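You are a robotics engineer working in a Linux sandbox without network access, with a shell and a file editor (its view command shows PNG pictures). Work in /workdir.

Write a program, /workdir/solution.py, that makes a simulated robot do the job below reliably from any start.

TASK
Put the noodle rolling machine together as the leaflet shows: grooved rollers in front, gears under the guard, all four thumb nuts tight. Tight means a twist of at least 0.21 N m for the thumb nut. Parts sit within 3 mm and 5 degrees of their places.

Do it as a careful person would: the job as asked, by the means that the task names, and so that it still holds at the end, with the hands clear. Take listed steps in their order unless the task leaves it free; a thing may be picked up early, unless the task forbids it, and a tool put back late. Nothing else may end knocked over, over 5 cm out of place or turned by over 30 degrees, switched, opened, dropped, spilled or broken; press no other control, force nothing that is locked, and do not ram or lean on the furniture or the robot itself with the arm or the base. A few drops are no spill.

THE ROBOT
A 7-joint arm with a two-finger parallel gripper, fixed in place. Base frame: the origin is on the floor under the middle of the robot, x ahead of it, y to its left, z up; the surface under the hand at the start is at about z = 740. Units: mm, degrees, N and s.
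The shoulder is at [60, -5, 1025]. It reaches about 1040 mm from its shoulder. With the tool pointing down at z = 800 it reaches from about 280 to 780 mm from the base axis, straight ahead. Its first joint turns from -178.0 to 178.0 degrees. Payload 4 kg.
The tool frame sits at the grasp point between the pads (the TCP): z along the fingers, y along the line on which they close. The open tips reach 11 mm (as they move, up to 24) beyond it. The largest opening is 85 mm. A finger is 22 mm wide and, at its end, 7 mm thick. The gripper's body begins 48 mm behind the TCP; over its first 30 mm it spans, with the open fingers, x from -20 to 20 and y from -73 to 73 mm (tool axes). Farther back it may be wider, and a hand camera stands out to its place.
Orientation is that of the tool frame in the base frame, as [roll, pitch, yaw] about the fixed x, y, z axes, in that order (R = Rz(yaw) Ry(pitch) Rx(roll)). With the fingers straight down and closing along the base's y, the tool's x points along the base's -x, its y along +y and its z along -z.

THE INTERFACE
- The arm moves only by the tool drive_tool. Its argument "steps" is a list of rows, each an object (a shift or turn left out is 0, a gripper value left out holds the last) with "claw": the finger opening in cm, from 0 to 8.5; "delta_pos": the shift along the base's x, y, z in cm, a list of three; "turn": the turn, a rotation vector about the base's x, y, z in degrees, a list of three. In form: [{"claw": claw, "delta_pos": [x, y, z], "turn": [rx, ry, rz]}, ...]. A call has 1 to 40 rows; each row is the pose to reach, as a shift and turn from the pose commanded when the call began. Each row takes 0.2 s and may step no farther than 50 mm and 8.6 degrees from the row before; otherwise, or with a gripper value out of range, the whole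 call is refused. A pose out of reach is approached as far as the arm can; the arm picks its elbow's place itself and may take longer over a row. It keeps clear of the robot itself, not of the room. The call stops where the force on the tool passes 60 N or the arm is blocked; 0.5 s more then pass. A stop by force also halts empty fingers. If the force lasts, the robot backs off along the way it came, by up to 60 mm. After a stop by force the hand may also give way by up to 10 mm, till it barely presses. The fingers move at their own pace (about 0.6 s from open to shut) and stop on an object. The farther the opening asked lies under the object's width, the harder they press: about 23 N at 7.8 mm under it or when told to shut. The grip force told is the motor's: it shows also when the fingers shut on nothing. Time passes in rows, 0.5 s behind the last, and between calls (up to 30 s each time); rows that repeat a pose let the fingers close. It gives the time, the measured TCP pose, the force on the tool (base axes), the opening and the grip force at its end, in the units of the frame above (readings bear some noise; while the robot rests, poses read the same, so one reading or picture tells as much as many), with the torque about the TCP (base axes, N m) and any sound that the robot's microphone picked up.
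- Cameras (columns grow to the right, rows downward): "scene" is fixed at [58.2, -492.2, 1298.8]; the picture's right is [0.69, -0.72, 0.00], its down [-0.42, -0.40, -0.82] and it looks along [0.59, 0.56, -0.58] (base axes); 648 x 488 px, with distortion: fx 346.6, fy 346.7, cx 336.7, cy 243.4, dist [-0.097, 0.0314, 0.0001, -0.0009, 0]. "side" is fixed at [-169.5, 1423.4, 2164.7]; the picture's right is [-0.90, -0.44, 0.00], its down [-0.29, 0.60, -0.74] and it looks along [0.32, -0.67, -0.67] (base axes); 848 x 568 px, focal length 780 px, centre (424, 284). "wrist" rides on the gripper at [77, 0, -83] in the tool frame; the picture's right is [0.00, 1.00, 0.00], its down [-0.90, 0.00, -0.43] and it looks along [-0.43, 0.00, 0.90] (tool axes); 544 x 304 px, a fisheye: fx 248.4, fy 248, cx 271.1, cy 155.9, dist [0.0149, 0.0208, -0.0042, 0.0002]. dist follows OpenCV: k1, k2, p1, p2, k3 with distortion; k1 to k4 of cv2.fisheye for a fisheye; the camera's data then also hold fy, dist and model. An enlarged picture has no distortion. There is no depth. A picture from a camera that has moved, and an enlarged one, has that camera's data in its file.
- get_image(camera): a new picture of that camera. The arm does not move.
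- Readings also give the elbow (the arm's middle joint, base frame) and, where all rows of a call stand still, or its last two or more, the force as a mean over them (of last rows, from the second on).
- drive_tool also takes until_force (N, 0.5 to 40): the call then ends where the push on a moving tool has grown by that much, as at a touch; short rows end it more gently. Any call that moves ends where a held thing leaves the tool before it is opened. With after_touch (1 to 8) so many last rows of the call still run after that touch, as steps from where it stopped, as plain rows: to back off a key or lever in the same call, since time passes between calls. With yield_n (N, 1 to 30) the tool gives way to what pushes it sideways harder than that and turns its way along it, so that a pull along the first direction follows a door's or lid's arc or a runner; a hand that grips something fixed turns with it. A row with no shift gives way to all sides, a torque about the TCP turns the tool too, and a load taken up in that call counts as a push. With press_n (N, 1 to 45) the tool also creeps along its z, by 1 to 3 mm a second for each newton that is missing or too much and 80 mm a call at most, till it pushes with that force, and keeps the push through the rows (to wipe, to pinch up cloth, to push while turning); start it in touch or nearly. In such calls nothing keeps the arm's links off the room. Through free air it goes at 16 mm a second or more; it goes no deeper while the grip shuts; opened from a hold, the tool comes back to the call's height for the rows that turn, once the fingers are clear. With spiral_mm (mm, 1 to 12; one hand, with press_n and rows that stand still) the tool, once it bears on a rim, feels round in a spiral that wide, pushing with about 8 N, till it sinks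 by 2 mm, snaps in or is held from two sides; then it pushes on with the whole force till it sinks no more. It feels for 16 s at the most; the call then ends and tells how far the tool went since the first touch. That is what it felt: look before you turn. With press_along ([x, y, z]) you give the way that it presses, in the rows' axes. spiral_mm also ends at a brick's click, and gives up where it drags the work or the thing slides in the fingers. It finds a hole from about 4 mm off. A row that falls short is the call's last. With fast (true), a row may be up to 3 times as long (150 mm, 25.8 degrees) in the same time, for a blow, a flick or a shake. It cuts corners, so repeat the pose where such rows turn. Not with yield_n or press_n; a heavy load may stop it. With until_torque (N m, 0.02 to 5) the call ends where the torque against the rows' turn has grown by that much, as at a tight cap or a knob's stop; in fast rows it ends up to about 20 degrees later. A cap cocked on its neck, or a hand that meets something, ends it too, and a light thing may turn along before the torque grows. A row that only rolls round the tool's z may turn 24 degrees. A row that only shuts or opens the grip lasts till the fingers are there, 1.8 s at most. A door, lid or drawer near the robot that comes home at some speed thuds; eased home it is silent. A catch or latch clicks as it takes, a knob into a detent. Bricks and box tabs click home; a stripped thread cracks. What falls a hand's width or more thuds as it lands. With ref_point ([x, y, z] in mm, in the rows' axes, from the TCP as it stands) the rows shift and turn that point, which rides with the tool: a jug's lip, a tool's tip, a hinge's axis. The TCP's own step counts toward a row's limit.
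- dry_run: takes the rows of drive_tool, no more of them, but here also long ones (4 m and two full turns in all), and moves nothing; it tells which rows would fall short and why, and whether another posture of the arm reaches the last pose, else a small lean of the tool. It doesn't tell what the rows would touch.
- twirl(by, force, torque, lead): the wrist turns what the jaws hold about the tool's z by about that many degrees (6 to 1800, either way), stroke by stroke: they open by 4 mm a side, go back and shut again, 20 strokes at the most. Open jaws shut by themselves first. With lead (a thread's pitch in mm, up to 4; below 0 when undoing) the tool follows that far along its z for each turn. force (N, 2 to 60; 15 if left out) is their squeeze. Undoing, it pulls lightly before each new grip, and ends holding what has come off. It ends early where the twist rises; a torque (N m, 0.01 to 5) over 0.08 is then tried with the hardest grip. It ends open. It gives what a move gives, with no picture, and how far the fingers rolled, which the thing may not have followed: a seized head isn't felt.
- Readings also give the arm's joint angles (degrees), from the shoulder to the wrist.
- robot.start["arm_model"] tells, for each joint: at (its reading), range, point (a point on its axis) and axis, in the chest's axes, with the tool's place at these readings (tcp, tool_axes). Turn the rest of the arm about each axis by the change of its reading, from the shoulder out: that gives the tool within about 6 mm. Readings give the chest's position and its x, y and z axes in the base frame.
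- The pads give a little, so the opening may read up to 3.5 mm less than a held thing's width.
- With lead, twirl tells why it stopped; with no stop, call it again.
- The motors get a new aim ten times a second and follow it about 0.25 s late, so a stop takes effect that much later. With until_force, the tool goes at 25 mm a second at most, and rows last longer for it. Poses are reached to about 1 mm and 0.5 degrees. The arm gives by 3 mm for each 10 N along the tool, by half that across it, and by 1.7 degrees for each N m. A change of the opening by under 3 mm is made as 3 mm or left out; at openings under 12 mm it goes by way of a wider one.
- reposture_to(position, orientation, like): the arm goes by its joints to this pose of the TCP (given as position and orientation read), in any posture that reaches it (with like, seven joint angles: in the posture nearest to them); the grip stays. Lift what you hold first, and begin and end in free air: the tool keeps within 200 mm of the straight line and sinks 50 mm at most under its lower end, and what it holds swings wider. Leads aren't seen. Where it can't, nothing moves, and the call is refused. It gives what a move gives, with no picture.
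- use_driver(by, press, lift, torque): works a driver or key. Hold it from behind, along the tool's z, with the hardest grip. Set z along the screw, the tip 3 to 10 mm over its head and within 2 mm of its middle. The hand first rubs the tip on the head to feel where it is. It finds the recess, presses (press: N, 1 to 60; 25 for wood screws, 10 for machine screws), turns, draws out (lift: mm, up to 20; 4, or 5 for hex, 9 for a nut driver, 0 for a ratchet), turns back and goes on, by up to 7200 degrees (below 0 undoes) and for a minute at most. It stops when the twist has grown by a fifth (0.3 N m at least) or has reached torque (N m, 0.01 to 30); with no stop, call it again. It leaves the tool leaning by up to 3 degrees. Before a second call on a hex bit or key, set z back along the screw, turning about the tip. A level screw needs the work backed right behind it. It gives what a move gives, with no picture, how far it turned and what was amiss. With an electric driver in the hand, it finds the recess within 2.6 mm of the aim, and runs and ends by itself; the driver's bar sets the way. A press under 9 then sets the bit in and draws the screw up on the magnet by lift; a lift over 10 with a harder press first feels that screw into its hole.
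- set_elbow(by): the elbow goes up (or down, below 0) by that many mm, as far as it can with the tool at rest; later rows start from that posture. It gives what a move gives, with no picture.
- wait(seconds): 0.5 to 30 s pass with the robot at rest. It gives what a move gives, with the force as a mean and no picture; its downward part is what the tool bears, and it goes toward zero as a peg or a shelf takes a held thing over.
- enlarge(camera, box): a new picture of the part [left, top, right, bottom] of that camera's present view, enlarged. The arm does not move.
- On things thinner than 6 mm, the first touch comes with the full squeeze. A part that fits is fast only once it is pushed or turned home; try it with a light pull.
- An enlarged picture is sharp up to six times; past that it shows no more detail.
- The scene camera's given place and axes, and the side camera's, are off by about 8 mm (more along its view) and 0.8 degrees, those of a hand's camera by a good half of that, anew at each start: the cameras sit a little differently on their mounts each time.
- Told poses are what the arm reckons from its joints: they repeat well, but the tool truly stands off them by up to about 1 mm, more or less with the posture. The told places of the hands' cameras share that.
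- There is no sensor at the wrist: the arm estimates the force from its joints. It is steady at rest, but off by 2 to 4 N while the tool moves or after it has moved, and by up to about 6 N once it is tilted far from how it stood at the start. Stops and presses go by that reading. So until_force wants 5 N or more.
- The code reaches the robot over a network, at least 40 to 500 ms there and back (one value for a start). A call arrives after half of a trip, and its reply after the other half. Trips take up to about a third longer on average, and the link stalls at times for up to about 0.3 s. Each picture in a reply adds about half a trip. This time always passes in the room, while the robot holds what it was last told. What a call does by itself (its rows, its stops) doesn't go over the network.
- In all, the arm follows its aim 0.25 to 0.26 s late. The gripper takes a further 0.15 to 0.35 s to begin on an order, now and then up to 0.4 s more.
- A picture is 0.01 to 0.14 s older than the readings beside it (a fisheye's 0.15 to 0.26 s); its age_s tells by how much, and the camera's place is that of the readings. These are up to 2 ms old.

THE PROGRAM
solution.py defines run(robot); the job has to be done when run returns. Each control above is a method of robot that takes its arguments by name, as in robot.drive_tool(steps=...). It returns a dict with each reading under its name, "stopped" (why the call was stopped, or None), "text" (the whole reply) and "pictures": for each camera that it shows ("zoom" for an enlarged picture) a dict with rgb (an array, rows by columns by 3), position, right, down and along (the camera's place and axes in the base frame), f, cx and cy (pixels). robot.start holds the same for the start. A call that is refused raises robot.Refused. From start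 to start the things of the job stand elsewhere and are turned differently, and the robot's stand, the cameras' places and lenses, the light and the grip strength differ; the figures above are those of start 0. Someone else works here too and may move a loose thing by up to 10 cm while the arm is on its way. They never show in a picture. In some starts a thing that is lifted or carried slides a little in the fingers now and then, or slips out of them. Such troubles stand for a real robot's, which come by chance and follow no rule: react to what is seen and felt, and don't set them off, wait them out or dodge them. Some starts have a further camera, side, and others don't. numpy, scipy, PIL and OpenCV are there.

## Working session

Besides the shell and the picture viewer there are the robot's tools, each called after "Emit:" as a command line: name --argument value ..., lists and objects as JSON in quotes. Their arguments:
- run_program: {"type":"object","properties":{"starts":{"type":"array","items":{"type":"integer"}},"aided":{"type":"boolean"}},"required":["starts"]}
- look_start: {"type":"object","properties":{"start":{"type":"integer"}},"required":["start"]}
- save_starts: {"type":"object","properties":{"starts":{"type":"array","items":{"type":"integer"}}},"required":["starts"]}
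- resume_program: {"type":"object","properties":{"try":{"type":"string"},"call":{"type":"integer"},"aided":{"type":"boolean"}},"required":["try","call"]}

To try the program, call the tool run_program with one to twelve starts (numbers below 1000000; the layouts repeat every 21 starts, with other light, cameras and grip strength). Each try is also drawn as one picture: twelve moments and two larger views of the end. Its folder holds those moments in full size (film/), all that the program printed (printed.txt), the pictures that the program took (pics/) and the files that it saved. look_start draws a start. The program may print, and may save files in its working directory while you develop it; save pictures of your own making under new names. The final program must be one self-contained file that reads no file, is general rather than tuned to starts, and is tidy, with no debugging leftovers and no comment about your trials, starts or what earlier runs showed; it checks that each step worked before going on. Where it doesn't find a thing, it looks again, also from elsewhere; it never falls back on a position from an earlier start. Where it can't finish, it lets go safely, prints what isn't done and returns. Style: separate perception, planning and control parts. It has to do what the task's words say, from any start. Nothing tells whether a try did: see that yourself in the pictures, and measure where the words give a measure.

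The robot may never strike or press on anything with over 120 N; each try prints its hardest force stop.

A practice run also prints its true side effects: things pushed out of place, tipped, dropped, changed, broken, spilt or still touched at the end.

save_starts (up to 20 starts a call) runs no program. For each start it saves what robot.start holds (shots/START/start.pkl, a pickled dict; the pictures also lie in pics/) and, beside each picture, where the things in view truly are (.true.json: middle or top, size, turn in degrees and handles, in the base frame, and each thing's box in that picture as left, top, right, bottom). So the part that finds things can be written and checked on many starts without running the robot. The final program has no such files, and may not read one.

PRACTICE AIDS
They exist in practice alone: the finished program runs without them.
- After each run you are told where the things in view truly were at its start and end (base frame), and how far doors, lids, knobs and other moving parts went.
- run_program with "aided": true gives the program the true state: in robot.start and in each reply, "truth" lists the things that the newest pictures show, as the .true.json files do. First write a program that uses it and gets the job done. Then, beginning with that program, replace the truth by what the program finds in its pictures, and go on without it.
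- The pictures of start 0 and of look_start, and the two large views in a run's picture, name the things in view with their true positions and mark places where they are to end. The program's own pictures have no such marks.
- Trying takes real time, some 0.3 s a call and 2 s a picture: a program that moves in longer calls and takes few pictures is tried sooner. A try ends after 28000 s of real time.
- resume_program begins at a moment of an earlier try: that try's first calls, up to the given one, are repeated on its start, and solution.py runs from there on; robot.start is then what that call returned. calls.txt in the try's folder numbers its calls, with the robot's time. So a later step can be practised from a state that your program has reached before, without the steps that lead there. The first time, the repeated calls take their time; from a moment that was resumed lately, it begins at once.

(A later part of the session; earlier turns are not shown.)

Emit:
run_program --starts '[0,2,4,7,13,15,16]' --aided true

```text
start 0: the program ran to its end; ended at 1624 s after 697 calls; force stops 0; side effects: none; picture: runs/026_start0/film.png
truly, at the start (base frame, mm): side frame middle [635.0, -28.0, 787.0], turned -11.0 degrees; clamp bar middle [347.0, 63.0, 746.0], turned -21.0 degrees; side frame middle [646.0, -184.0, 787.0], turned 87.0 degrees; clamp bar middle [461.0, -146.0, 746.0], turned 86.0 degrees; grooved roller middle [346.0, 389.0, 764.0], turned -107.0 degrees; grooved roller middle [405.0, 370.0, 764.0], turned -107.0 degrees; smooth roller middle [464.0, 352.0, 764.0], turned -107.0 degrees; drive roller middle [528.0, 348.0, 764.0], turned -107.0 degrees; bearing block middle [373.0, -408.0, 751.0], turned 129.0 degrees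; bearing block middle [464.0, -305.0, 751.0], turned -123.0 degrees; bearing block middle [314.0, -76.0, 751.0], turned -69.0 degrees; bearing block middle [598.0, -304.0, 751.0], turned -157.0 degrees; gear guard middle [566.0, -238.0, 786.0], turned -90.0 degrees; feed table middle [747.0, 487.0, 771.0], turned -39.0 degrees; hand wheel middle [852.0, 386.0, 782.0], turned -55.0 degrees; thumb nut middle [314.0, -213.0, 747.0], turned -48.0 degrees
truly, at the end (base frame, mm): side frame middle [501.0, 21.0, 801.0], turned -90.0 degrees; clamp bar middle [500.0, 22.0, 854.0], turned -90.0 degrees; side frame middle [500.0, 179.0, 801.0], turned 90.0 degrees; clamp bar middle [499.0, 179.0, 854.0], turned 90.0 degrees; grooved roller middle [471.0, 96.0, 819.0], turned -90.0 degrees; grooved roller middle [470.0, 96.0, 788.0], turned -90.0 degrees; smooth roller middle [531.0, 91.0, 788.0], turned -90.0 degrees; drive roller middle [531.0, 112.0, 819.0], turned -90.0 degrees; bearing block middle [470.0, 21.0, 836.0], turned 90.0 degrees; bearing block middle [470.0, 179.0, 836.0], turned -90.0 degrees; bearing block middle [531.0, 20.0, 836.0], turned -90.0 degrees; bearing block middle [531.0, 178.0, 836.0], turned -90.0 degrees; gear guard middle [500.0, -10.0, 800.0], turned -91.0 degrees; feed table middle [577.0, 100.0, 785.0], turned 94.0 degrees; hand wheel middle [530.0, 223.0, 819.0], turned -90.0 degrees; thumb nut middle [566.0, 21.0, 868.0], turned 35.0 degrees
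calib 8 8 [ -0.58 -15.68  18.11   0.52  -0.38  -0.24 -10.8    2.62  -2.22  -0.5    0.05   0.15] rms 1.05
calib 8 8 [-0.02  0.   -0.05 -0.    0.03  0.13 -0.39 -0.05  0.18 -0.01  0.07 -0.12] rms 0.87
Trying again: the feed table slipped out of the fingers.
Trying again: the feed table slipped out of the fingers.
Trying again: the feed table slipped out of the fingers.
Trying again: the hand wheel isn't where it was.

start 2: the program ran to its end; ended at 1522 s after 672 calls; force stops 0; side effects: none; picture: runs/026_start2/film.png
truly, at the start (base frame, mm): side frame middle [677.0, -87.0, 787.0], turned -91.0 degrees; clamp bar middle [450.0, -25.0, 746.0], turned -2.0 degrees; side frame middle [668.0, -142.0, 787.0], turned -92.0 degrees; clamp bar middle [529.0, -106.0, 746.0], turned -155.0 degrees; grooved roller middle [429.0, 464.0, 764.0], turned -87.0 degrees; grooved roller middle [491.0, 467.0, 764.0], turned -87.0 degrees; smooth roller middle [553.0, 470.0, 764.0], turned -87.0 degrees; drive roller middle [614.0, 488.0, 764.0], turned -87.0 degrees; bearing block middle [441.0, -165.0, 751.0], turned -87.0 degrees; bearing block middle [472.0, 134.0, 751.0], turned -20.0 degrees; bearing block middle [772.0, -229.0, 751.0], turned -52.0 degrees; bearing block middle [738.0, 70.0, 751.0], turned -87.0 degrees; gear guard middle [615.0, -295.0, 786.0], turned 109.0 degrees; feed table middle [867.0, 519.0, 771.0], turned 6.0 degrees; hand wheel middle [767.0, 453.0, 754.0], turned -86.0 degrees; thumb nut middle [445.0, -225.0, 747.0], turned -120.0 degrees
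truly, at the end (base frame, mm): side frame middle [600.0, 72.0, 801.0], turned -90.0 degrees; clamp bar middle [600.0, 72.0, 854.0], turned -90.0 degrees; side frame middle [600.0, 229.0, 801.0], turned -90.0 degrees; clamp bar middle [599.0, 230.0, 854.0], turned -90.0 degrees; grooved roller middle [570.0, 147.0, 819.0], turned -90.0 degrees; grooved roller middle [570.0, 147.0, 788.0], turned -90.0 degrees; smooth roller middle [629.0, 145.0, 788.0], turned -90.0 degrees; drive roller middle [630.0, 162.0, 819.0], turned -90.0 degrees; bearing block middle [630.0, 229.0, 836.0], turned -90.0 degrees; bearing block middle [569.0, 229.0, 836.0], turned 90.0 degrees; bearing block middle [569.0, 72.0, 836.0], turned -91.0 degrees; bearing block middle [630.0, 72.0, 836.0], turned -90.0 degrees; gear guard middle [599.0, 40.0, 800.0], turned -90.0 degrees; feed table middle [678.0, 150.0, 785.0], turned -90.0 degrees; hand wheel middle [630.0, 273.0, 819.0], turned -90.0 degrees; thumb nut middle [666.0, 71.0, 868.0], turned -10.0 degrees
calib 8 8 [ 3.62  0.97  7.61  0.69 -0.35 -0.55  1.86  2.    2.23 -0.39 -0.05  0.19] rms 1.96
calib 8 8 [ 0.    0.   -0.02  0.   -0.   -0.01  0.    0.02  0.01  0.   -0.    0.01] rms 2.0
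Trying again: the gear guard doesn't go in.
Trying again: the hand wheel isn't where it was.

start 4: the program ran to its end; ended at 2401 s after 966 calls; force stops 0; side effects: none; picture: runs/026_start4/film.png
truly, at the start (base frame, mm): side frame middle [541.0, 345.0, 787.0], turned -36.0 degrees; clamp bar middle [391.0, 246.0, 746.0], turned -137.0 degrees; side frame middle [621.0, 341.0, 787.0], turned -45.0 degrees; clamp bar middle [452.0, 261.0, 746.0], turned 49.0 degrees; grooved roller middle [25.0, 598.0, 764.0], turned -44.0 degrees; grooved roller middle [67.0, 643.0, 764.0], turned -44.0 degrees; smooth roller middle [110.0, 688.0, 764.0], turned -44.0 degrees; drive roller middle [142.0, 743.0, 764.0], turned -44.0 degrees; bearing block middle [644.0, 214.0, 751.0], turned 54.0 degrees; bearing block middle [627.0, 271.0, 751.0], turned -5.0 degrees; bearing block middle [462.0, 570.0, 751.0], turned 117.0 degrees; bearing block middle [351.0, 222.0, 751.0], turned -11.0 degrees; gear guard middle [718.0, 292.0, 786.0], turned -170.0 degrees; feed table middle [233.0, 866.0, 771.0], turned -160.0 degrees; hand wheel middle [420.0, 611.0, 782.0], turned -126.0 degrees; thumb nut middle [484.0, 166.0, 747.0], turned -50.0 degrees
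truly, at the end (base frame, mm): side frame middle [298.0, 551.0, 801.0], turned -45.0 degrees; clamp bar middle [410.0, 439.0, 854.0], turned -45.0 degrees; side frame middle [410.0, 439.0, 801.0], turned -45.0 degrees; clamp bar middle [298.0, 551.0, 854.0], turned 135.0 degrees; grooved roller middle [336.0, 471.0, 788.0], turned -45.0 degrees; grooved roller middle [335.0, 471.0, 819.0], turned -45.0 degrees; smooth roller middle [378.0, 513.0, 788.0], turned -45.0 degrees; drive roller middle [367.0, 524.0, 819.0], turned -45.0 degrees; bearing block middle [319.0, 572.0, 836.0], turned 136.0 degrees; bearing block middle [276.0, 529.0, 836.0], turned -45.0 degrees; bearing block middle [431.0, 460.0, 836.0], turned 135.0 degrees; bearing block middle [388.0, 418.0, 836.0], turned -46.0 degrees; gear guard middle [718.0, 292.0, 786.0], turned -170.0 degrees; feed table middle [513.0, 254.0, 771.0], turned 60.0 degrees; hand wheel middle [577.0, 58.0, 782.0], turned -1.0 degrees; thumb nut middle [456.0, 486.0, 868.0], turned 94.0 degrees
calib 8 8 [-0.53  8.17  7.92  0.32 -0.58 -0.72 -0.39  3.39  2.61 -0.28  0.16  0.06] rms 1.33
calib 8 8 [ 0.03  0.07 -0.02  0.03 -0.   -0.07  0.17 -0.15  0.04 -0.03 -0.03  0.07] rms 1.06
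Trying again: the side frame slipped out of the fingers.
Trying again: the side frame slipped out of the fingers.
Trying again: the side frame slipped out of the fingers.
Trying again: the bearing block slipped out of the fingers.
Trying again: the feed table isn't where it was.
Trying again: the feed table isn't where it was.
Trying again: the feed table slipped out of the fingers.
Trying again: the feed table isn't where it was.
Trying again: the feed table isn't where it was.
Trying again: the feed table isn't where it was.
Trying again: the feed table isn't where it was.
Trying again: the grasp on the feed table failed.
Trying again: the feed table isn't where it was.
END feed table Impasse("the feed table couldn't be fitted")

start 7: the program ran to its end; ended at 1388 s after 552 calls; force stops 0; side effects: none; picture: runs/026_start7/film.png
truly, at the start (base frame, mm): side frame middle [542.0, 424.0, 787.0], turned -22.0 degrees; clamp bar middle [405.0, 196.0, 746.0], turned 36.0 degrees; side frame middle [664.0, 361.0, 787.0], turned -44.0 degrees; clamp bar middle [462.0, 239.0, 746.0], turned 48.0 degrees; grooved roller middle [49.0, 589.0, 764.0], turned -26.0 degrees; grooved roller middle [77.0, 645.0, 764.0], turned -26.0 degrees; smooth roller middle [104.0, 700.0, 764.0], turned -26.0 degrees; drive roller middle [118.0, 763.0, 764.0], turned -26.0 degrees; bearing block middle [154.0, 497.0, 751.0], turned -2.0 degrees; bearing block middle [490.0, 320.0, 751.0], turned -167.0 degrees; bearing block middle [355.0, 323.0, 751.0], turned -148.0 degrees; bearing block middle [697.0, 74.0, 751.0], turned -12.0 degrees; gear guard middle [688.0, 219.0, 786.0], turned -30.0 degrees; feed table middle [307.0, 636.0, 771.0], turned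 57.0 degrees; hand wheel middle [345.0, 816.0, 782.0], turned -157.0 degrees; thumb nut middle [574.0, 222.0, 747.0], turned -93.0 degrees
truly, at the end (base frame, mm): side frame middle [297.0, 550.0, 801.0], turned -45.0 degrees; clamp bar middle [409.0, 439.0, 854.0], turned 136.0 degrees; side frame middle [410.0, 439.0, 801.0], turned -45.0 degrees; clamp bar middle [298.0, 551.0, 854.0], turned 135.0 degrees; grooved roller middle [337.0, 468.0, 788.0], turned -45.0 degrees; grooved roller middle [337.0, 470.0, 820.0], turned -45.0 degrees; smooth roller middle [380.0, 511.0, 788.0], turned -45.0 degrees; drive roller middle [366.0, 523.0, 820.0], turned -45.0 degrees; bearing block middle [319.0, 571.0, 836.0], turned -45.0 degrees; bearing block middle [389.0, 418.0, 836.0], turned -45.0 degrees; bearing block middle [431.0, 460.0, 836.0], turned 134.0 degrees; bearing block middle [277.0, 529.0, 836.0], turned -45.0 degrees; gear guard middle [688.0, 219.0, 786.0], turned -30.0 degrees; feed table middle [-106.0, 744.0, 771.0], turned 90.0 degrees; hand wheel middle [345.0, 816.0, 782.0], turned -157.0 degrees; thumb nut middle [251.0, 504.0, 868.0], turned 35.0 degrees
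calib 8 8 [ 7.77 11.53 10.82  0.49 -0.45  0.36  2.63 -1.53 -2.47  0.15 -0.1  -0.11] rms 0.9
calib 8 8 [ 0.    0.   -0.    0.   -0.   -0.    0.01 -0.    0.    0.   -0.    0.  ] rms 0.9
Trying again: the rear left nut is out of its place.
Trying again: the thumb nut slipped out of the fingers.
Trying again: stopped while withdrawing.
Trying again: the thumb nut slipped out of the fingers.
Trying again: stopped while withdrawing.
Trying again: the thumb nut slipped out of the fingers.
Trying again: stopped while withdrawing.
Trying again: the thumb nut slipped out of the fingers.
Trying again: stopped while withdrawing.
Trying again: stopped while withdrawing.
END rear left nut Impasse("the rear left nut couldn't be fitted")

start 13: the program ran to its end; ended at 1504 s after 619 calls; force stops 0; side effects: none; picture: runs/026_start13/film.png
truly, at the start (base frame, mm): side frame middle [651.0, -125.0, 787.0], turned -91.0 degrees; clamp bar middle [443.0, -68.0, 746.0], turned 19.0 degrees; side frame middle [771.0, -186.0, 787.0], turned -87.0 degrees; clamp bar middle [535.0, -144.0, 746.0], turned 6.0 degrees; grooved roller middle [435.0, 388.0, 764.0], turned -81.0 degrees; grooved roller middle [496.0, 398.0, 764.0], turned -81.0 degrees; smooth roller middle [557.0, 408.0, 764.0], turned -81.0 degrees; drive roller middle [616.0, 433.0, 764.0], turned -81.0 degrees; bearing block middle [737.0, 151.0, 751.0], turned -57.0 degrees; bearing block middle [742.0, 18.0, 751.0], turned 51.0 degrees; bearing block middle [401.0, -405.0, 751.0], turned 17.0 degrees; bearing block middle [476.0, -182.0, 751.0], turned 126.0 degrees; gear guard middle [762.0, -248.0, 786.0], turned 86.0 degrees; feed table middle [792.0, 555.0, 771.0], turned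 14.0 degrees; hand wheel middle [781.0, 373.0, 782.0], turned -176.0 degrees; thumb nut middle [449.0, -272.0, 747.0], turned -98.0 degrees
truly, at the end (base frame, mm): side frame middle [600.0, 179.0, 801.0], turned -90.0 degrees; clamp bar middle [601.0, 21.0, 854.0], turned 90.0 degrees; side frame middle [600.0, 21.0, 801.0], turned -90.0 degrees; clamp bar middle [599.0, 178.0, 854.0], turned 90.0 degrees; grooved roller middle [571.0, 95.0, 819.0], turned -90.0 degrees; grooved roller middle [570.0, 95.0, 788.0], turned -90.0 degrees; smooth roller middle [630.0, 96.0, 788.0], turned -90.0 degrees; drive roller middle [631.0, 111.0, 819.0], turned -90.0 degrees; bearing block middle [631.0, 21.0, 836.0], turned -89.0 degrees; bearing block middle [631.0, 179.0, 836.0], turned 90.0 degrees; bearing block middle [570.0, 20.0, 836.0], turned 90.0 degrees; bearing block middle [571.0, 180.0, 836.0], turned 91.0 degrees; gear guard middle [601.0, -9.0, 800.0], turned -90.0 degrees; feed table middle [678.0, 100.0, 785.0], turned 89.0 degrees; hand wheel middle [631.0, 222.0, 819.0], turned -90.0 degrees; thumb nut middle [666.0, 21.0, 868.0], turned -15.0 degrees
calib 8 8 [ 8.85 -3.88  6.86  0.4  -0.53 -0.61 -0.84 -0.44  5.47 -0.29  0.38  0.12] rms 1.16
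calib 8 8 [-0.    0.   -0.01 -0.   -0.    0.01 -0.01 -0.    0.01  0.    0.   -0.01] rms 1.16

start 15: the program ran to its end; ended at 1713 s after 672 calls; force stops 0; side effects: none; picture: runs/026_start15/film.png
truly, at the start (base frame, mm): side frame middle [567.0, 360.0, 787.0], turned -77.0 degrees; clamp bar middle [293.0, 343.0, 746.0], turned -134.0 degrees; side frame middle [702.0, 218.0, 787.0], turned -142.0 degrees; clamp bar middle [429.0, 231.0, 746.0], turned 69.0 degrees; grooved roller middle [29.0, 612.0, 764.0], turned -57.0 degrees; grooved roller middle [81.0, 646.0, 764.0], turned -57.0 degrees; smooth roller middle [133.0, 680.0, 764.0], turned -57.0 degrees; drive roller middle [176.0, 727.0, 764.0], turned -57.0 degrees; bearing block middle [615.0, 207.0, 751.0], turned 134.0 degrees; bearing block middle [643.0, 99.0, 751.0], turned -44.0 degrees; bearing block middle [493.0, 277.0, 751.0], turned -171.0 degrees; bearing block middle [449.0, 105.0, 751.0], turned 121.0 degrees; gear guard middle [751.0, 407.0, 786.0], turned -63.0 degrees; feed table middle [238.0, 873.0, 771.0], turned 117.0 degrees; hand wheel middle [250.0, 560.0, 782.0], turned 139.0 degrees; thumb nut middle [494.0, 133.0, 747.0], turned -53.0 degrees
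truly, at the end (base frame, mm): side frame middle [298.0, 551.0, 801.0], turned -45.0 degrees; clamp bar middle [410.0, 440.0, 854.0], turned -45.0 degrees; side frame middle [410.0, 439.0, 801.0], turned -45.0 degrees; clamp bar middle [298.0, 551.0, 854.0], turned 135.0 degrees; grooved roller middle [335.0, 471.0, 788.0], turned -45.0 degrees; grooved roller middle [335.0, 471.0, 819.0], turned -45.0 degrees; smooth roller middle [377.0, 514.0, 788.0], turned -45.0 degrees; drive roller middle [366.0, 525.0, 819.0], turned -45.0 degrees; bearing block middle [276.0, 530.0, 836.0], turned 135.0 degrees; bearing block middle [319.0, 571.0, 836.0], turned -45.0 degrees; bearing block middle [388.0, 417.0, 836.0], turned -45.0 degrees; bearing block middle [430.0, 461.0, 836.0], turned 135.0 degrees; gear guard middle [751.0, 407.0, 786.0], turned -63.0 degrees; feed table middle [570.0, 455.0, 763.0], turned 44.0 degrees; hand wheel middle [127.0, 504.0, 782.0], turned -60.0 degrees; thumb nut middle [456.0, 486.0, 868.0], turned 79.0 degrees
calib 8 8 [ 4.67  5.63  4.77  0.33 -0.34 -0.13  3.56 -0.78  3.04  0.22 -0.31 -0.09] rms 0.64
calib 8 8 [-0.    0.    0.   -0.01  0.    0.   -0.01 -0.01  0.   -0.    0.   -0.  ] rms 0.62
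Trying again: the grasp on the thumb nut failed.
Trying again: the thumb nut slipped out of the fingers.
Trying again: the feed table slipped out of the fingers.
Trying again: the feed table isn't where it was.
Trying again: the feed table isn't where it was.
Trying again: the grasp on the feed table failed.
Trying again: the feed table isn't where it was.
END feed table Impasse('no way is found to fetch the feed table')

start 16: the program ran to its end; ended at 1625 s after 695 calls; force stops 0; side effects: none; picture: runs/026_start16/film.png
truly, at the start (base frame, mm): side frame middle [612.0, 270.0, 787.0], turned -73.0 degrees; clamp bar middle [372.0, 266.0, 746.0], turned -137.0 degrees; side frame middle [592.0, 474.0, 787.0], turned 48.0 degrees; clamp bar middle [537.0, 163.0, 746.0], turned 33.0 degrees; grooved roller middle [111.0, 520.0, 764.0], turned -51.0 degrees; grooved roller middle [159.0, 559.0, 764.0], turned -51.0 degrees; smooth roller middle [207.0, 598.0, 764.0], turned -51.0 degrees; drive roller middle [245.0, 650.0, 764.0], turned -51.0 degrees; bearing block middle [809.0, 58.0, 751.0], turned 61.0 degrees; bearing block middle [479.0, 112.0, 751.0], turned 124.0 degrees; bearing block middle [547.0, 7.0, 751.0], turned -131.0 degrees; bearing block middle [717.0, 6.0, 751.0], turned 68.0 degrees; gear guard middle [753.0, 165.0, 786.0], turned 104.0 degrees; feed table middle [299.0, 812.0, 771.0], turned 157.0 degrees; hand wheel middle [325.0, 487.0, 782.0], turned 131.0 degrees; thumb nut middle [522.0, 69.0, 747.0], turned -75.0 degrees
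truly, at the end (base frame, mm): side frame middle [368.0, 480.0, 801.0], turned -45.0 degrees; clamp bar middle [480.0, 369.0, 854.0], turned -45.0 degrees; side frame middle [480.0, 369.0, 801.0], turned 135.0 degrees; clamp bar middle [368.0, 480.0, 854.0], turned 135.0 degrees; grooved roller middle [405.0, 400.0, 819.0], turned -45.0 degrees; grooved roller middle [406.0, 400.0, 788.0], turned -45.0 degrees; smooth roller middle [449.0, 443.0, 788.0], turned -45.0 degrees; drive roller middle [438.0, 453.0, 819.0], turned -45.0 degrees; bearing block middle [501.0, 390.0, 836.0], turned 134.0 degrees; bearing block middle [459.0, 347.0, 836.0], turned 135.0 degrees; bearing block middle [389.0, 501.0, 836.0], turned -45.0 degrees; bearing block middle [346.0, 459.0, 836.0], turned 135.0 degrees; gear guard middle [502.0, 346.0, 800.0], turned -45.0 degrees; feed table middle [479.0, 480.0, 785.0], turned -45.0 degrees; hand wheel middle [359.0, 533.0, 819.0], turned -45.0 degrees; thumb nut middle [527.0, 415.0, 868.0], turned 68.0 degrees
calib 8 8 [ 7.3  19.07  0.89  0.6   0.03  0.47 -0.37 -1.24 -2.72  0.27  0.1   0.09] rms 1.45
calib 8 8 [ 0.04  0.11  0.25  0.03 -0.01 -0.08  0.15  0.18 -0.4   0.03 -0.03  0.07] rms 1.05
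Trying again: no free path.
Trying again: no free path.
Trying again: the grasp on the feed table failed.
Trying again: the grasp on the feed table failed.
Trying again: the hand wheel isn't where it was.
```

```bash
cd /workdir/dev; cat sumlog.py; grep -h TRUTH ../runs/026_start*/log.txt | cut -c1-400; python sumlog.py odd 026_start0 026_start2 026_start13 026_start16 | cut -c1-230
```

```text
import sys,re,glob
# one line a move; 'odd' shows only the moves that stand out
odd='odd' in sys.argv
for pat in [a for a in sys.argv[1:] if a!='odd']:
  for f in sorted(glob.glob(f'/workdir/runs/{pat}*/log.txt')):
    print('==',f.split('/')[-2]); rows=[]
    num=lambda s:[float(x) for x in re.findall(r'-?\d+\.?\d*',s)]
    for l in open(f):
        m=re.match(r'\[(\d+)\] (.*)',l)
        if not m: 
            if rows and ('Error' in l or 'Impasse' in l): rows[-1][0]+=' !!'+l.strip()[:120]; rows[-1][1]=True
            continue
        c,t=m[1],m[2].strip()
        if '<-' in t:
            p=num(t[t.index('['):t.index(']')]); w=re.search(r'w (\S+) (\S+) lean (\d+)',t)
            rows.append([f"{c} {t.split(' <-')[0]}{' BENCH '+t.split('<- ')[1].split(' [')[0] if 'bench' in t else ''} ({p[0]:.0f},{p[1]:.0f}) w{float(w[1]):.0f} l{w[3]}{' sk'+t.split('skew ')[1].split()[0] if 'skew' in t and 'skew 0' not in t else ''}:",'bench' in t]); continue
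        if not rows: rows.append(['',False])
        r=rows[-1]
        def vec(k): v=num(t[t.index('['):t.index(']')]); return v
        if t.startswith('see') or t.startswith('hold') or t.startswith('inspect'):
            k=t.split()[0]; mer=num(t[:t.index('[')])[-1]; v=vec(0); d=sum(x*x for x in v[:3])**.5; a=sum(x*x for x in v[3:])**.5
            bad=mer<0.6 or d>(3 if k!='inspect' else 1.8) or (k=='hold' and a>2.5)
            r[0]+=f" {k[0]}{mer:.2f}/{d:.1f}"+(f"{[round(x,1) for x in v]}" if bad else ''); r[1]|=bad
        elif t.startswith('push'): v=num(t)[0]; r[0]+=f" p{v:.1f}"; r[1]|=v>2 and 'frame' not in r[0] and 'bar' not in r[0]
        elif t.startswith('felt'): r[0]+=' felt'
        elif t.startswith('knurl'): r[0]+=f" k{num(t)[0]:.0f}"
        elif t.startswith('closed'): r[0]+=f" c{num(t)[0]:.1f}"
        elif t.startswith('home'): r[0]+=f" home{num(t)[0]:.1f}"
        elif t.startswith(('SETBACK','SOUND','gone','review','survey','ALL','Trace','NOTE','TRUTH','found')):
            r[0]+=f" <{c} "+re.sub(r'array|\s(?=\s)|\.\d+','',t)[:110]+'>' if 'TRUTH' not in t else ' '+t; r[1]|=not t.endswith('missing []')
    for s,b in rows:
        if b or not odd: print(s[:900])
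[697] TRUTH n=16 bias [-0.1 -0.2  0.3] [('lower rear roller', [1.0, -5.0, 1.0])]
[619] TRUTH n=16 bias [-0.5  0.1  0.6] [('gear guard', [0.3, 2.3, -0.0])]
[672] TRUTH n=16 bias [-0.1  0.3 -0.3] [('gear guard', [751.0, 407.0, 786.0]), ('feed table', [570.0, 455.0, 763.0]), ('hand wheel', [127.0, 504.0, 782.0])]
[695] TRUTH n=16 bias [ 0.1  0.  -0.2] []
[672] TRUTH n=16 bias [ 0.9  0.4 -0.4] [('lower rear roller', [-0.7, -1.8, 1.0])]
[966] TRUTH n=16 bias [ 0.3 -0.8 -0.2] [('gear guard', [718.0, 292.0, 786.0]), ('feed table', [513.0, 254.0, 771.0]), ('hand wheel', [577.0, 58.0, 782.0])]
[552] TRUTH n=16 bias [0.4 0.  0.2] [('lower front roller', [-0.7, -2.8, 0.9]), ('upper front roller', [0.6, -1.4, 0.9]), ('lower rear roller', [0.1, -2.9, 1.0]), ('drive roller', [-1.3, 0.4, 1.0]), ('gear guard', [688.0, 219.0, 786.0]), ('feed table', [-106.0, 744.0, 771.0]), ('hand wheel', [345.0, 816.0, 782.0])]
== 026_start0
107 lower rear roller (464,352) w32 l0: s0.80/0.6 c31.5 h0.99/0.9 p5.1 felt p3.5 felt p2.1 i0.78/1.8[-1.2, 1.4, 0.1, 0.0, -0.0, 0.0]
500 feed table BENCH feed table (747,486) w2 l30: s0.51/0.6[-0.3, -0.3, -0.4, 0.0, -0.1, -0.0] c2.7 <509 SETBACK the feed table slipped out of the fingers> <515 found feed table [624 420 761 ] 1 False 0> <515 review [692 441 882] 
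515 feed table BENCH feed table (625,420) w2 l46: s0.70/0.4 c2.7 h1.01/1.4[0.7, -0.0, 1.2, -1.6, -3.6, 0.7] p-2.4
536 feed table (411,-394) w53 l0: s0.58/1.1[-0.1, -1.0, -0.4, 0.0, -0.2, -0.1] c52.8 <543 SETBACK the feed table slipped out of the fingers> <549 found feed table [ 415 -398 770] 0 False 0> <549 review [ 410 -395 799] missing []>
549 feed table (416,-399) w53 l0: s0.55/1.0[-0.9, -0.1, -0.3, 0.0, -0.1, -0.3] c53.1 <557 SETBACK the feed table slipped out of the fingers> <564 found feed table [ 407 -344 761] 1 False 0> <564 review [ 414 -398 908] missing []>
564 feed table BENCH feed table (408,-345) w2 l46: s0.85/1.0 c2.7 h0.97/3.3[-1.6, 0.8, 2.8, 0.9, -0.2, -0.1] p-3.1
577 feed table (411,-394) w53 l0: s0.53/0.9[-0.8, 0.3, -0.2, 0.0, 0.1, -0.1] c53.1 h0.94/2.3 p-2.5 i0.76/0.7
621 hand wheel BENCH hand wheel (853,385) w16 l41 sk-30: s0.88/1.4 c18.0 h0.27/1.3[0.1, -1.2, 0.4, 0.2, -2.2, -0.2] p-2.7
637 hand wheel (555,-190) w16 l0: s0.00/7.9[-7.9, -0.2, 0.7, 2.6, 4.6, 3.6] <641 SETBACK the hand wheel isn't where it was> <647 found hand wheel [ 614 -197 763] 1 False 0> <647 review [ 555 -189 781] missing []>
647 hand wheel BENCH hand wheel (614,-197) w14 l29: s0.85/0.8 c13.5 h0.96/1.0 p-0.5
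661 hand wheel (555,-190) w16 l0: s0.76/7.1[0.3, -1.0, 7.0, -4.1, -1.1, -0.1] c15.9 h0.81/2.8[2.6, -0.1, 0.9, 0.1, -3.2, 0.4] p-0.3 home15.9 p-0.6 p-0.6 i0.70/0.5 <692 ALL DONE> TRUTH n=16 bias [-0.1 -0.2  0.3] [('lower rear rolle
== 026_start2
212 rear right block BENCH bearing block (738,71) w22 l30: s0.86/0.7 c21.9 h0.91/1.0 p0.6
515 feed table BENCH feed table (865,518) w53 l60: s0.66/1.4 c52.9 h1.07/2.9 p-1.2
547 gear guard (614,-294) w19 l0: s0.87/0.5 c18.9 h1.05/0.6 p3.2 p3.1 p2.7 p3.3 <582 SETBACK the gear guard doesn't go in> h1.05/0.5 p0.6 p-1.3 i0.82/0.9
609 hand wheel BENCH hand wheel (765,453) w24 l33: s0.81/2.8 c24.0 h0.91/1.5 p-0.6
624 hand wheel (562,-134) w16 l0: s0.05/2.4[0.3, -1.9, 1.5, -5.9, 0.9, 2.2] <628 SETBACK the hand wheel isn't where it was> <634 found hand wheel [ 586 -182 781] 0 False 0> <634 review [ 562 -134 782] missing []>
634 hand wheel (586,-183) w16 l7: s0.72/0.6 c16.0 h0.81/0.4 p-0.3 home16.0 p-0.8 p-0.8 i0.67/0.9 <667 ALL DONE> TRUTH n=16 bias [ 0.9  0.4 -0.4] [('lower rear roller', [-0.7, -1.8, 1.0])]
== 026_start13
485 feed table BENCH feed table (792,555) w53 l45: s0.84/1.0 c52.8 h0.73/7.8[1.8, -0.4, -7.6, 0.1, -4.2, 0.1] p5.0
501 feed table (542,-185) w53 l0: s0.59/5.0[4.8, -1.1, -0.3, 0.0, -0.1, 0.1] c53.2 h0.91/3.0[0.2, -0.4, 3.0, -0.6, -1.2, -0.2] p-2.5 i0.66/0.9
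522 gear guard BENCH gear guard (763,-249) w19 l20: s0.94/0.1 c18.8 h1.05/0.8 p0.0
536 gear guard (543,-184) w19 l0: s0.98/0.5 c18.8 h1.06/0.9 p-0.6 p-1.3 i0.98/2.3[-2.2, 0.4, -0.0, -0.0, -0.0, -0.1]
570 hand wheel BENCH hand wheel (782,374) w24 l33: s0.86/1.2 c23.2 h0.80/1.7 p-2.7
584 hand wheel (537,-190) w16 l0: s0.71/4.9[-0.8, -2.0, 4.4, -7.8, 0.2, 0.6] c16.0 h0.80/2.0 p0.2 home16.0 p-0.5 p-0.5 i0.58/1.4[0.8, 0.8, 0.8, 0.0, -0.1, 0.1] <614 ALL DONE> TRUTH n=16 bias [-0.5  0.1  0.6] [('gear guard', [0.3, 
== 026_start16
42 left frame BENCH hand wheel (324,486) w16 l18: s0.78/1.6 c16.1 h0.88/2.6[1.0, 0.6, 2.4, 1.3, -2.2, 0.4] p-1.0
79 right frame (592,474) w18 l20: s0.88/0.3 c18.0 <86 SETBACK no free path> <87 SETBACK no free path> h0.99/0.3 p0.1
94 right frame BENCH side frame (592,475) w18 l10 sk15: s0.90/0.2 c18.0 h1.00/0.8 p-0.6
542 feed table BENCH feed table (299,811) w2 l30: s0.74/0.9 c3.1 h1.05/5.4[-3.3, -0.3, 4.2, -1.3, 0.2, 0.4] p-2.8
557 feed table (558,164) w53 l0: s0.66/1.9 c18.3 <566 SETBACK the grasp on the feed table failed> <572 found feed table [559 155 771] 0 False 0> <572 review [559 163 771] missing []>
572 feed table (560,155) w53 l0: s0.57/0.3[-0.1, 0.3, -0.1, 0.0, 0.0, 0.2] c18.9 <580 SETBACK the grasp on the feed table failed> <586 found feed table [556. 155 771] 0 False 0> <586 review [560. 154 770] missing []>
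605 gear guard BENCH gear guard (753,166) w19 l10: s0.91/0.4 c18.9 h1.03/0.3 p0.0
650 hand wheel (-35,666) w16 l0: s0.00/4.8[-4.8, 0.4, 0.1, -0.0, -3.0, 3.3] <653 SETBACK the hand wheel isn't where it was> <659 found hand wheel [ 39 548 780] 0 False 0> <659 review [-35 666 782] missing []>
659 hand wheel (39,548) w16 l7: s0.78/2.1 c16.1 h0.84/0.6 p0.3 home16.1 p0.3 p-0.7 i0.66/0.7 <690 ALL DONE> TRUTH n=16 bias [ 0.1  0.  -0.2] []
```

```bash
cd /workdir; cat src/f_grasps.py
```

```text
# ======================================================================================
# Planning: grasps, seats and moves
# ======================================================================================

@dataclass(eq=False)
class Grasp:
    """The tool's pose in a part's frame, and the part's width between the pads.

    With a skew, the hand comes turned so far about the vertical, and the shutting fingers swing the part after it.
    """
    tool: np.ndarray
    width: float
    cost: float
    skew: float = 0.0

    def on(self, pose):
        """The tool's pose for taking a part that lies at a pose."""
        tool = pose @ self.tool
        if self.skew:
            pivot = shift(*apply(tool, (tip_reach(self.width) - 8) * Z))
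            tool = pivot @ turn(Z, self.skew) @ inverse(pivot) @ tool
        return tool


def both_ways(*angles):
    return (0,) + tuple(sign * angle for angle in angles for sign in SIGNS)


ALL_ROUND = tuple(range(-165, 181, 15))
GOOD_ENOUGH = 6.0  # the cost up to which a part goes straight into its seat


def pinches(point, closing, width, depths, tilts=(0,), approach=-Z, asides=(0,), cost=0.0, frames=(np.eye(4),)):
    """Grasps about a point, tilted about the closing line.

    The finger tips reach beyond the point by one of the depths and stand off it by one of the asides; the first is best.
    """
    grasps = []
    for (rank, depth), aside, tilt, sign in itertools.product(enumerate(depths), asides, tilts, SIGNS):
        y, z = sign * closing, turn(closing, tilt)[:3, :3] @ approach
        tool = frame(point + (depth - tip_reach(width)) * z + aside * np.cross(y, z), np.cross(y, z), y, z)
        grasps += [Grasp(base @ tool, width, cost + 0.25 * rank + abs(aside) / 30) for base in frames]
    return grasps


def wheel_grasps():
    rolls = [turn(X, roll) for roll in ALL_ROUND]
    rim = pinches((0, 0, 36), X, 16, (6, 10), both_ways(20), frames=rolls)
    hub = pinches((9, 0, 0), Y, 24, (0,), both_ways(20, 40, 60), -X, (0, -11, 11), 2.0, rolls[:12])
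    handle = pinches((-22, 0, 26), Y, 13.8, (8, 3), both_ways(30, 60), X, cost=2.0,
                     frames=[shift(z=26) @ roll @ shift(z=-26) for roll in rolls[:12:2]])
    return rim + hub + handle


def feed_table_grasps():
    ends = [np.eye(4), turn(Z, 180)]
    return (pinches((0, 0, 48), Y, 53, (1.5, 10), ALL_ROUND)
            + pinches((50, 0, 50), Y, 53, (12,), ALL_ROUND, cost=2.5, frames=ends)
            + pinches((0, 0, 15), X, 60, (8, 3), ALL_ROUND, cost=2.0)
            + pinches((59, 0, 58), X, 2, (6, 3, 0), both_ways(15, 30, 45), cost=5.0, frames=ends))


ROLLS = [turn(X, roll) for roll in both_ways(12, 24)]
ROLLER_GRASPS = pinches((4, 0, 0), Y, 32, (8,), both_ways(12, 24), asides=(0, -25, 25), frames=ROLLS)
GRASPS = {
    FRAME: pinches((0, 0, 82), X, 18, (23, 16, 6), both_ways(10, 20, 35))
    + pinches((0, 0, 80), Y, 46.4, (-4, -8), ALL_ROUND, cost=3.0),
    BAR: pinches((0, 0, 6), X, 17.8, (3.8, 1), both_ways(15) + (165, 180, 195), asides=(0, -12, 12))
    + pinches((0, 0, 6), Z, 12, (0,), (0, 180), X, cost=1.0),
    BLOCK: pinches((0, 0, 11), X, 24.8, (4, 0), ALL_ROUND, asides=(0, -4, 4))
    + pinches((0, 0, 11), Y, 22, (4, 1), ALL_ROUND, asides=(0, -4, 4), cost=1.0),
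    NUT: pinches((0, 0, 9.5), X, 29, (6.5, 3), ALL_ROUND, asides=(0, -5, 5), frames=[turn(Z, yaw) for yaw in range(0, 180, 15)]),
    GUARD: pinches((-5.1, 0, 90), X, 18.8, (8, 18), both_ways(10, 20, 35, 50))
    + pinches((-7, 54, 60), Y, 4, (5, 1), ALL_ROUND, cost=3.0) + pinches((-7, -54, 60), Y, 4, (5, 1), ALL_ROUND, cost=3.0),
    FEED_TABLE: feed_table_grasps(), WHEEL: wheel_grasps(), GROOVED: ROLLER_GRASPS, SMOOTH: ROLLER_GRASPS, DRIVE: ROLLER_GRASPS}


def twins(shape):
    """The turns about its middle that leave a block or a bar looking the same."""
    return [shift(*shape.middle) @ spin @ shift(*-shape.middle) for spin in (np.eye(4), turn(Z, 180), turn(X, 180), turn(Y, 180))]


@functools.lru_cache(maxsize=None)
def set_down_poses(kind, rank):
    """The poses, each with a cost, from which a part that is let go comes to lie in the rests of a rank."""
    shape, rests = kind.shape, kind.rests[rank]
    if kind is WHEEL:
        return [(abs(rest[2, 2] + 1) * (rank == 0), rest) for rest in rests]
    if kind in (BLOCK, BAR):
        rests = [rest @ twin for rest in rests for twin in twins(shape)]
    if kind is NUT and rank == 1:
        rests = [rest @ turn(Z, yaw) for rest in rests for yaw in ALL_ROUND]
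    tilts = {BAR: [(Y, 48), (Y, -48)], BLOCK: [(axis, 20) for axis in (X, -X, Y, -Y)],
             NUT: [(heading(yaw), 25) for yaw in ALL_ROUND] * (rank == 0)}.get(kind, [])
    return ([(0.0, resting(shape, rest)) for rest in rests]
            + [(1.0, resting(shape, turn(*tilt) @ rest)) for rest in rests for tilt in tilts])


@dataclass(eq=False)
class Seat:
    """A part's place in the machine's frame, and how the part gets there.

    The part may sit there with any of the turns. The hand brings it to let_go from that place, after a travel
    along the way from where it enters, and presses so much further. The guide is the seat of the part that it goes on.
    """
    name: str
    kind: Kind
    pose: np.ndarray
    travel: float
    turns: list
    way: np.ndarray = dataclasses.field(default_factory=lambda: -Z)
    let_go: np.ndarray = dataclasses.field(default_factory=lambda: np.eye(4))
    guide: "Seat" = None
    press: float = 2.5
    part: Thing = None

    def nominal(self, machine, pose):
        """The allowed pose that is nearest to a given one, in the machine's frame."""
        return min((self.pose @ spin for spin in self.turns), key=lambda place: gap(machine @ place, pose)[1])


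def seats_of_leaflet():
    """The places of the parts, in the leaflet's order."""
    def at(x, y, z):
        return shift(x, y, z) @ turn(Z, -90)

    ends, sides, rows = [np.eye(4), turn(Z, 180)], {"left": STUD_Y, "right": -STUD_Y}, {"front": -1, "rear": 1}
    seats = [Seat(f"{side} frame", FRAME, at(0, y, 0), STUD_TOP, ends) for side, y in sides.items()]
    for name, kind, x, z in (("lower front", GROOVED, -SLOT_X, LOWER_AXLE), ("lower rear", SMOOTH, SLOT_X, LOWER_AXLE),
                             ("upper front", GROOVED, -SLOT_X, UPPER_AXLE), ("drive", DRIVE, SLOT_X, UPPER_AXLE)):
        seats.append(Seat(f"{name} roller", kind, at(x, 0, z), FRAME_TOP + 6 - z, ROLLS))
    corners = [(f"{row} {side}", sign, y) for (side, y), (row, sign) in itertools.product(sides.items(), rows.items())]
    drive, lip = seats[-1], shift(14, 0, 0)
    seats += [Seat(f"{name} block", BLOCK, at(sign * SLOT_X, y, UPPER_AXLE + 6), 17, twins(BLOCK.shape),
                   let_go=shift(z=6), guide=seats[y < 0], press=0) for name, sign, y in corners]
    seats += [Seat(f"{side} bar", BAR, at(0, y, FRAME_TOP), STUD_TOP - FRAME_TOP, twins(BAR.shape))
              for side, y in sides.items()]
    seats += [Seat(f"{name} nut", NUT, at(sign * STUD_X, y, BAR_TOP), STUD_TOP - BAR_TOP - 8,
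                   [turn(Z, yaw) for yaw in range(0, 360, 30)], let_go=shift(z=8)) for name, sign, y in corners]
    return seats + [
        Seat("feed table", FEED_TABLE, at(POST_X, 0, 0), 1, ends, let_go=shift(z=POST_TOP - 1)),
        Seat("gear guard", GUARD, at(0, -111.5, 0), 82, ends[:1], press=0,
             let_go=shift(-1.2, 0, 2) @ lip @ turn(Y, 6) @ inverse(lip)),
        Seat("hand wheel", WHEEL, at(SLOT_X, SHAFT_SHOULDER + 14, UPPER_AXLE), 24,
             [turn(X, roll) for roll in range(0, 360, 15)], -Y, shift(-6), drive, 0)]


@dataclass
class Move:
    """Taking a part with a grasp, from fingers opened so wide, and leaving it at a pose: in a seat or on the bench."""
    part: Thing
    grasp: Grasp
    opening: float
    goal: np.ndarray
    seat: Seat = None
    attempts: int = 0


def fit_in_seat(seat, machine, views, others):
    """The pose of a part in a seat that best explains the views, and how well it does."""
    shape = seat.kind.shape
    places = [machine @ seat.pose @ spin for spin in (seat.turns if seat.kind is WHEEL else seat.turns[:1])]
    nominal = max(places, key=lambda place: agreement(shape, place, views, others))
    spread = np.array(seat.kind.play) * [0.6, 0.4, 0, 0, 0, 0.3] + [0, 0, 0.1, 0.03, 0.03, 0]
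    pose = fit(shape, nominal, views, level_frame(nominal), spread, others)
    note('  inspect %.2f' % agreement(shape, pose, views, others), untwist(inverse(nominal) @ pose))  # DEV
    dump('inspect', views, [(shape, pose)], others)  # DEV
    return pose, agreement(shape, pose, views, others)


def settled(kind, pose, bench):
    """The pose in which a part comes to rest when it is let go just so; its given pose if that isn't on the bench."""
    if kind not in (BLOCK, BAR, NUT):
        return pose
    up = max(np.vstack([np.eye(3), -np.eye(3)]), key=lambda axis: axis @ pose[2, :3])
    if kind is NUT and not up[2]:
        up = unit(pose[2, :3] * [1, 1, 0])
    up = pose[:3, :3] @ up
    tilt = turn(unit(np.cross(up, Z)), angle_between(up, Z)) @ moved(pose, -place_of(pose))
    return moved(resting(kind.shape, tilt), np.r_[apply(pose, kind.shape.middle)[:2], bench[2, 3]])


def lean_of(tool):
    return math.degrees(math.acos(max(-1.0, min(1.0, -tool[2, 2]))))


def awkwardness(tool, lean_weight):
    """What a tool pose costs; infinite if it is out of reach."""
    strain = Posture(tool).strain() if lean_of(tool) < 78 else 1.0
    return np.inf if strain >= 1.0 else 2.0 * strain ** 2 + lean_weight * lean_of(tool)


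def way_up(part, tool, opening, obstacles):
    """The direction in which to lift a part: straight up, unless something hangs over it."""
    def room(way):
        steps = [distance * way for distance in (8, 16, 28)]
        return min(hand_room([moved(tool, step) for step in steps], opening, obstacles),
                   *(clearance(part.kind.shape, moved(part.pose, step), obstacles, 0.0) + 1.5 for step in steps))

    slanted = [unit(Z + slope * heading(side)) for slope in (0.6, 1.5) for side in range(0, 360, 45)]
    return Z if room(Z) > 0 else max([Z] + slanted, key=room)


def above_bench(tool, opening, height):
    """Whether the hand keeps off a bench of some height."""
    lowest = [(shape.sketch @ tool[2, :3]).min() + tool[2, 3] - height for shape in (hand_shape(round(opening)), WRIST)]
    return lowest[0] > 1.0 and lowest[1] > 9.0


def hand_room(poses, opening, obstacles):
    """The least room, up to 6 mm, that the fingers keep at these poses; the wrist and the arm need more."""
    room = open_room(poses, WRIST.wire, obstacles, 14.0) - 8.0
    for pose in poses:
        room = clearance(hand_shape(round(min(opening, 85))), pose, obstacles, room) if room > 0 else room
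    return room


class Planner:
    """Chooses grasps for one part, given the things that count as obstacles."""

    def __init__(self, scene, part, ignored=(), skews=(0,)):
        self.scene, self.part, self.ignored, self.skews = scene, part, ignored, skews
        self.obstacles = scene.obstacles(part, *ignored)
        self.loose = [other.body for other in scene.loose() if other is not part and other not in ignored]

    def taking(self, pose, grasp):
        """The cost of tightness and the finger opening for taking the part where it lies at a pose."""
        tool, shape, best = grasp.on(pose), self.part.kind.shape, (np.inf, None)
        poses = [tool @ shift(z=-back) for back in (0, 15, 35, 60)]
        if grasp.skew:
            before, after = (clearance(shape, at, self.obstacles, 0.0) for at in (pose, tool @ inverse(grasp.tool)))
            if after < before - 8:
                return best
        if Posture(poses[-1]).strain() < 1.05:
            for margin in (14, 9, 6, 3.5):
                opening = min(grasp.width + margin + 0.7 * abs(grasp.skew), 85)
                if hand_room(poses[:2], opening, [(shape, pose)]) > 0.8:
                    room = hand_room(poses, opening, self.obstacles)
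                    cost = (14 - margin) / 10 + 3 * rise(room, 5, 1) if room > 1.0 else np.inf
                    best = min(best, (cost, opening), key=lambda item: item[0])
                    if room > 5:
                        break
        return best

    def seating(self, goal, grasp, seat):
        """The cost of tightness for leaving the part in its seat."""
        way = self.scene.machine[:3, :3] @ seat.way
        poses = [moved(goal, -back * way) for back in np.linspace(0, seat.travel + 15, 5)]
        tools = [pose @ grasp.tool for pose in poses]
        if Posture(tools[-1]).strain() > 1.0 or min(clearance(self.part.kind.shape, pose, self.loose, 3) for pose in poses) < 3:
            return np.inf
        if hand_room(tools, grasp.width + 8, self.loose) < 3:
            return np.inf
        room = hand_room(tools, grasp.width + 2, self.obstacles) + 3 * (self.part.kind is FEED_TABLE)
        return rise(room, 4, 0) if room > 0 else np.inf

    def grasps(self, pose):
        """The grasps that the arm reaches on the part at a pose, with their costs, cheapest first."""
        grasps = [dataclasses.replace(grasp, skew=skew, cost=grasp.cost + abs(skew) / 8)
                  for grasp in GRASPS[self.part.kind] for skew in self.skews
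                  if lean_of(pose @ grasp.tool) < 78 and (skew == 0 or abs((pose @ grasp.tool)[2, 1]) < 0.2)]
        rated = [(grasp.cost + awkwardness(grasp.on(pose), 0.05), grasp) for grasp in grasps
                 if above_bench(pose @ grasp.tool, grasp.width, self.scene.bench[2, 3])]
        return sorted((item for item in rated if item[0] < np.inf), key=lambda item: item[0])

    def to_seat(self, pose, seat):
        """The best move of the part from a pose straight into its seat, and its cost."""
        goals = [self.scene.machine @ seat.pose @ seat.let_go @ spin for spin in seat.turns]
        best = (np.inf, None)
        for cost, grasp in self.grasps(pose):
            if cost >= best[0]:
                break
            ends = [(awkwardness(goal @ grasp.tool, 0.06), goal) for goal in goals]
            ends = sorted((end for end in ends if cost + end[0] < best[0]), key=lambda end: end[0])[:3]
            tightness, opening = self.taking(pose, grasp) if ends else (np.inf, None)
            for more, goal in ends:
                total = cost + tightness + more
                total += self.seating(goal, grasp, seat) if total < best[0] else np.inf
                if total < best[0]:
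                    best = (total, Move(self.part, grasp, opening, goal, seat))
        return best

    def free_places(self):
        """Points on the bench with room for the part, within easy reach, the nearest to it first."""
        scene, shape = self.scene, self.part.kind.shape
        edge = shape.radius * np.array([0.7, -0.7]) + [25, -25]
        spots = grid(scene.bench, *(scene.limits + edge), 30)
        machine_room = (block_of_room((-110, 130), (-160, 190), (-20, 200)), scene.machine)
        room = np.min([other.distance(apply(inverse(there), spots[:, None] + np.outer([5, 20, 70], Z)).reshape(-1, 3))
                       .reshape(-1, 3).min(1) for other, there in self.obstacles + [machine_room]], axis=0)
        reach = np.linalg.norm((spots - SHOULDER)[:, :2], axis=1)
        cost = (np.abs(reach - 520) + 0.15 * np.linalg.norm(spots - self.part.middle, axis=1)
                + 4 * np.maximum(shape.radius + 45 - room, 0))
        places = []
        for spot in spots[np.argsort(cost)][np.sort(cost) < 600]:
            if all(np.linalg.norm(spot - place) > 70 for place in places):
                places.append(spot)
        return places[:6]

    def turnings(self, pose, rank):
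        """The few cheapest ways to take the part and lay it in the rests of a rank: (cost, grasp, opening, rest)."""
        ways, found, checked = [], [], {}
        for cost, grasp in self.grasps(pose):
            for extra, rest in set_down_poses(self.part.kind, rank):
                tool = rest @ grasp.tool
                if lean_of(tool) < 78 and above_bench(tool, grasp.width + 6, 0.0):
                    ways.append((cost + extra + 0.03 * lean_of(tool), grasp, rest))
        for cost, grasp, rest in sorted(ways, key=lambda way: way[0]):
            if grasp not in checked:
                tightness, opening = checked[grasp] = self.taking(pose, grasp)
                found += [(cost + tightness, grasp, opening, rest)] * (opening is not None)
            if len(found) >= 8:
                break
        return found

    def set_downs(self, rank):
        """Moves of the part to free places, into the rests of a rank; a few for each place."""
        turnings = self.turnings(self.part.pose, rank)
        for place in self.free_places() if turnings else []:
            moves = [(cost, Move(self.part, grasp, opening, moved(turn(Z, yaw) @ rest, place)))
                     for cost, grasp, opening, rest in turnings for yaw in range(0, 360, 30)]
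            moves = [(cost + awkwardness(move.goal @ move.grasp.tool, 0.0), move) for cost, move in moves]
            goals = []
            for cost, move in sorted(moves, key=lambda item: item[0])[:40]:
                if (cost < np.inf and len(goals) < 6 and all(gap(move.goal, goal)[1] > 25 for goal in goals)
                        and clearance(self.part.kind.shape, move.goal, self.obstacles, 20) >= 20
                        and hand_room([move.goal @ move.grasp.tool], move.grasp.width + 10, self.obstacles) > 5):
                    goals.append(move.goal)
                    yield move

    def to_bench(self, seat):
        """A move of the part to a free place, where it lies as well as can be.

        Best is a pose from which it goes into its seat, next one from which it can be turned further.
        """
        later = Planner(self.scene, self.part, self.ignored)
        for rank in range(self.part.kind.rank(self.part.pose) + 1):
            best = (np.inf, None)
            for move in self.set_downs(rank):
                cost = later.to_seat(move.goal, seat)[0]
                if cost < GOOD_ENOUGH:
                    return move
                if rank:
                    cost = min([cost] + [10 + way[0] for better in range(rank) for way in later.turnings(move.goal, better)])
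                best = min(best, (min(cost, 100), move), key=lambda item: item[0])
            if best[1]:
                return best[1]
        return None


def plan_rescue(scene, seats):
    """A move, to a free place, of a part that the growing machine would shut in; None if there is no such part."""
    for part in scene.loose():
        own = [k for k, seat in enumerate(seats) if seat.kind is part.kind and seat.part is None]
        if own and np.linalg.norm(part.middle - place_of(scene.machine)) < 260:
            later = Planner(scene, part, scene.loose())
            later.obstacles += [(seat.kind.shape, scene.machine @ seat.pose) for seat in seats[:own[-1]] if seat.part is None]
            if not any(later.taking(part.pose, grasp)[0] < 2.5 for _, grasp in later.grasps(part.pose)):
                move = Planner(scene, part).to_bench(seats[own[0]])
                if move:
                    return move
    return None


def plan_move(scene, seat, seats):
    """The next move toward filling a seat: of a part into it, or of a part or what hinders it to a free place."""
    parts = scene.loose(seat.kind)
    cost, move = min((Planner(scene, part).to_seat(part.pose, seat) for part in parts), key=lambda item: item[0])
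    if cost < GOOD_ENOUGH:
        return move
    for part in parts:
        others = [other for other in scene.loose() if other is not part]
        others.sort(key=lambda other: min(np.linalg.norm(other.middle - point)
                                          for point in (part.middle, place_of(scene.machine @ seat.pose))))
        for hindrances in [[other] for other in others[:4]] + [others[:2], others[:3]]:
            if Planner(scene, part, hindrances).to_seat(part.pose, seat)[0] < min(cost - 1, GOOD_ENOUGH):
                for other in hindrances:
                    its_seat = next(later for later in seats if later.kind is other.kind and later.part is None)
                    clearing = Planner(scene, other).to_bench(its_seat)
                    if clearing:
                        return clearing
    planners = (Planner(scene, part, skews=skews) for skews in ((0,), both_ways(15, 30, 42)) for part in parts)
    return next(filter(None, (planner.to_bench(seat) for planner in planners)), move)
```

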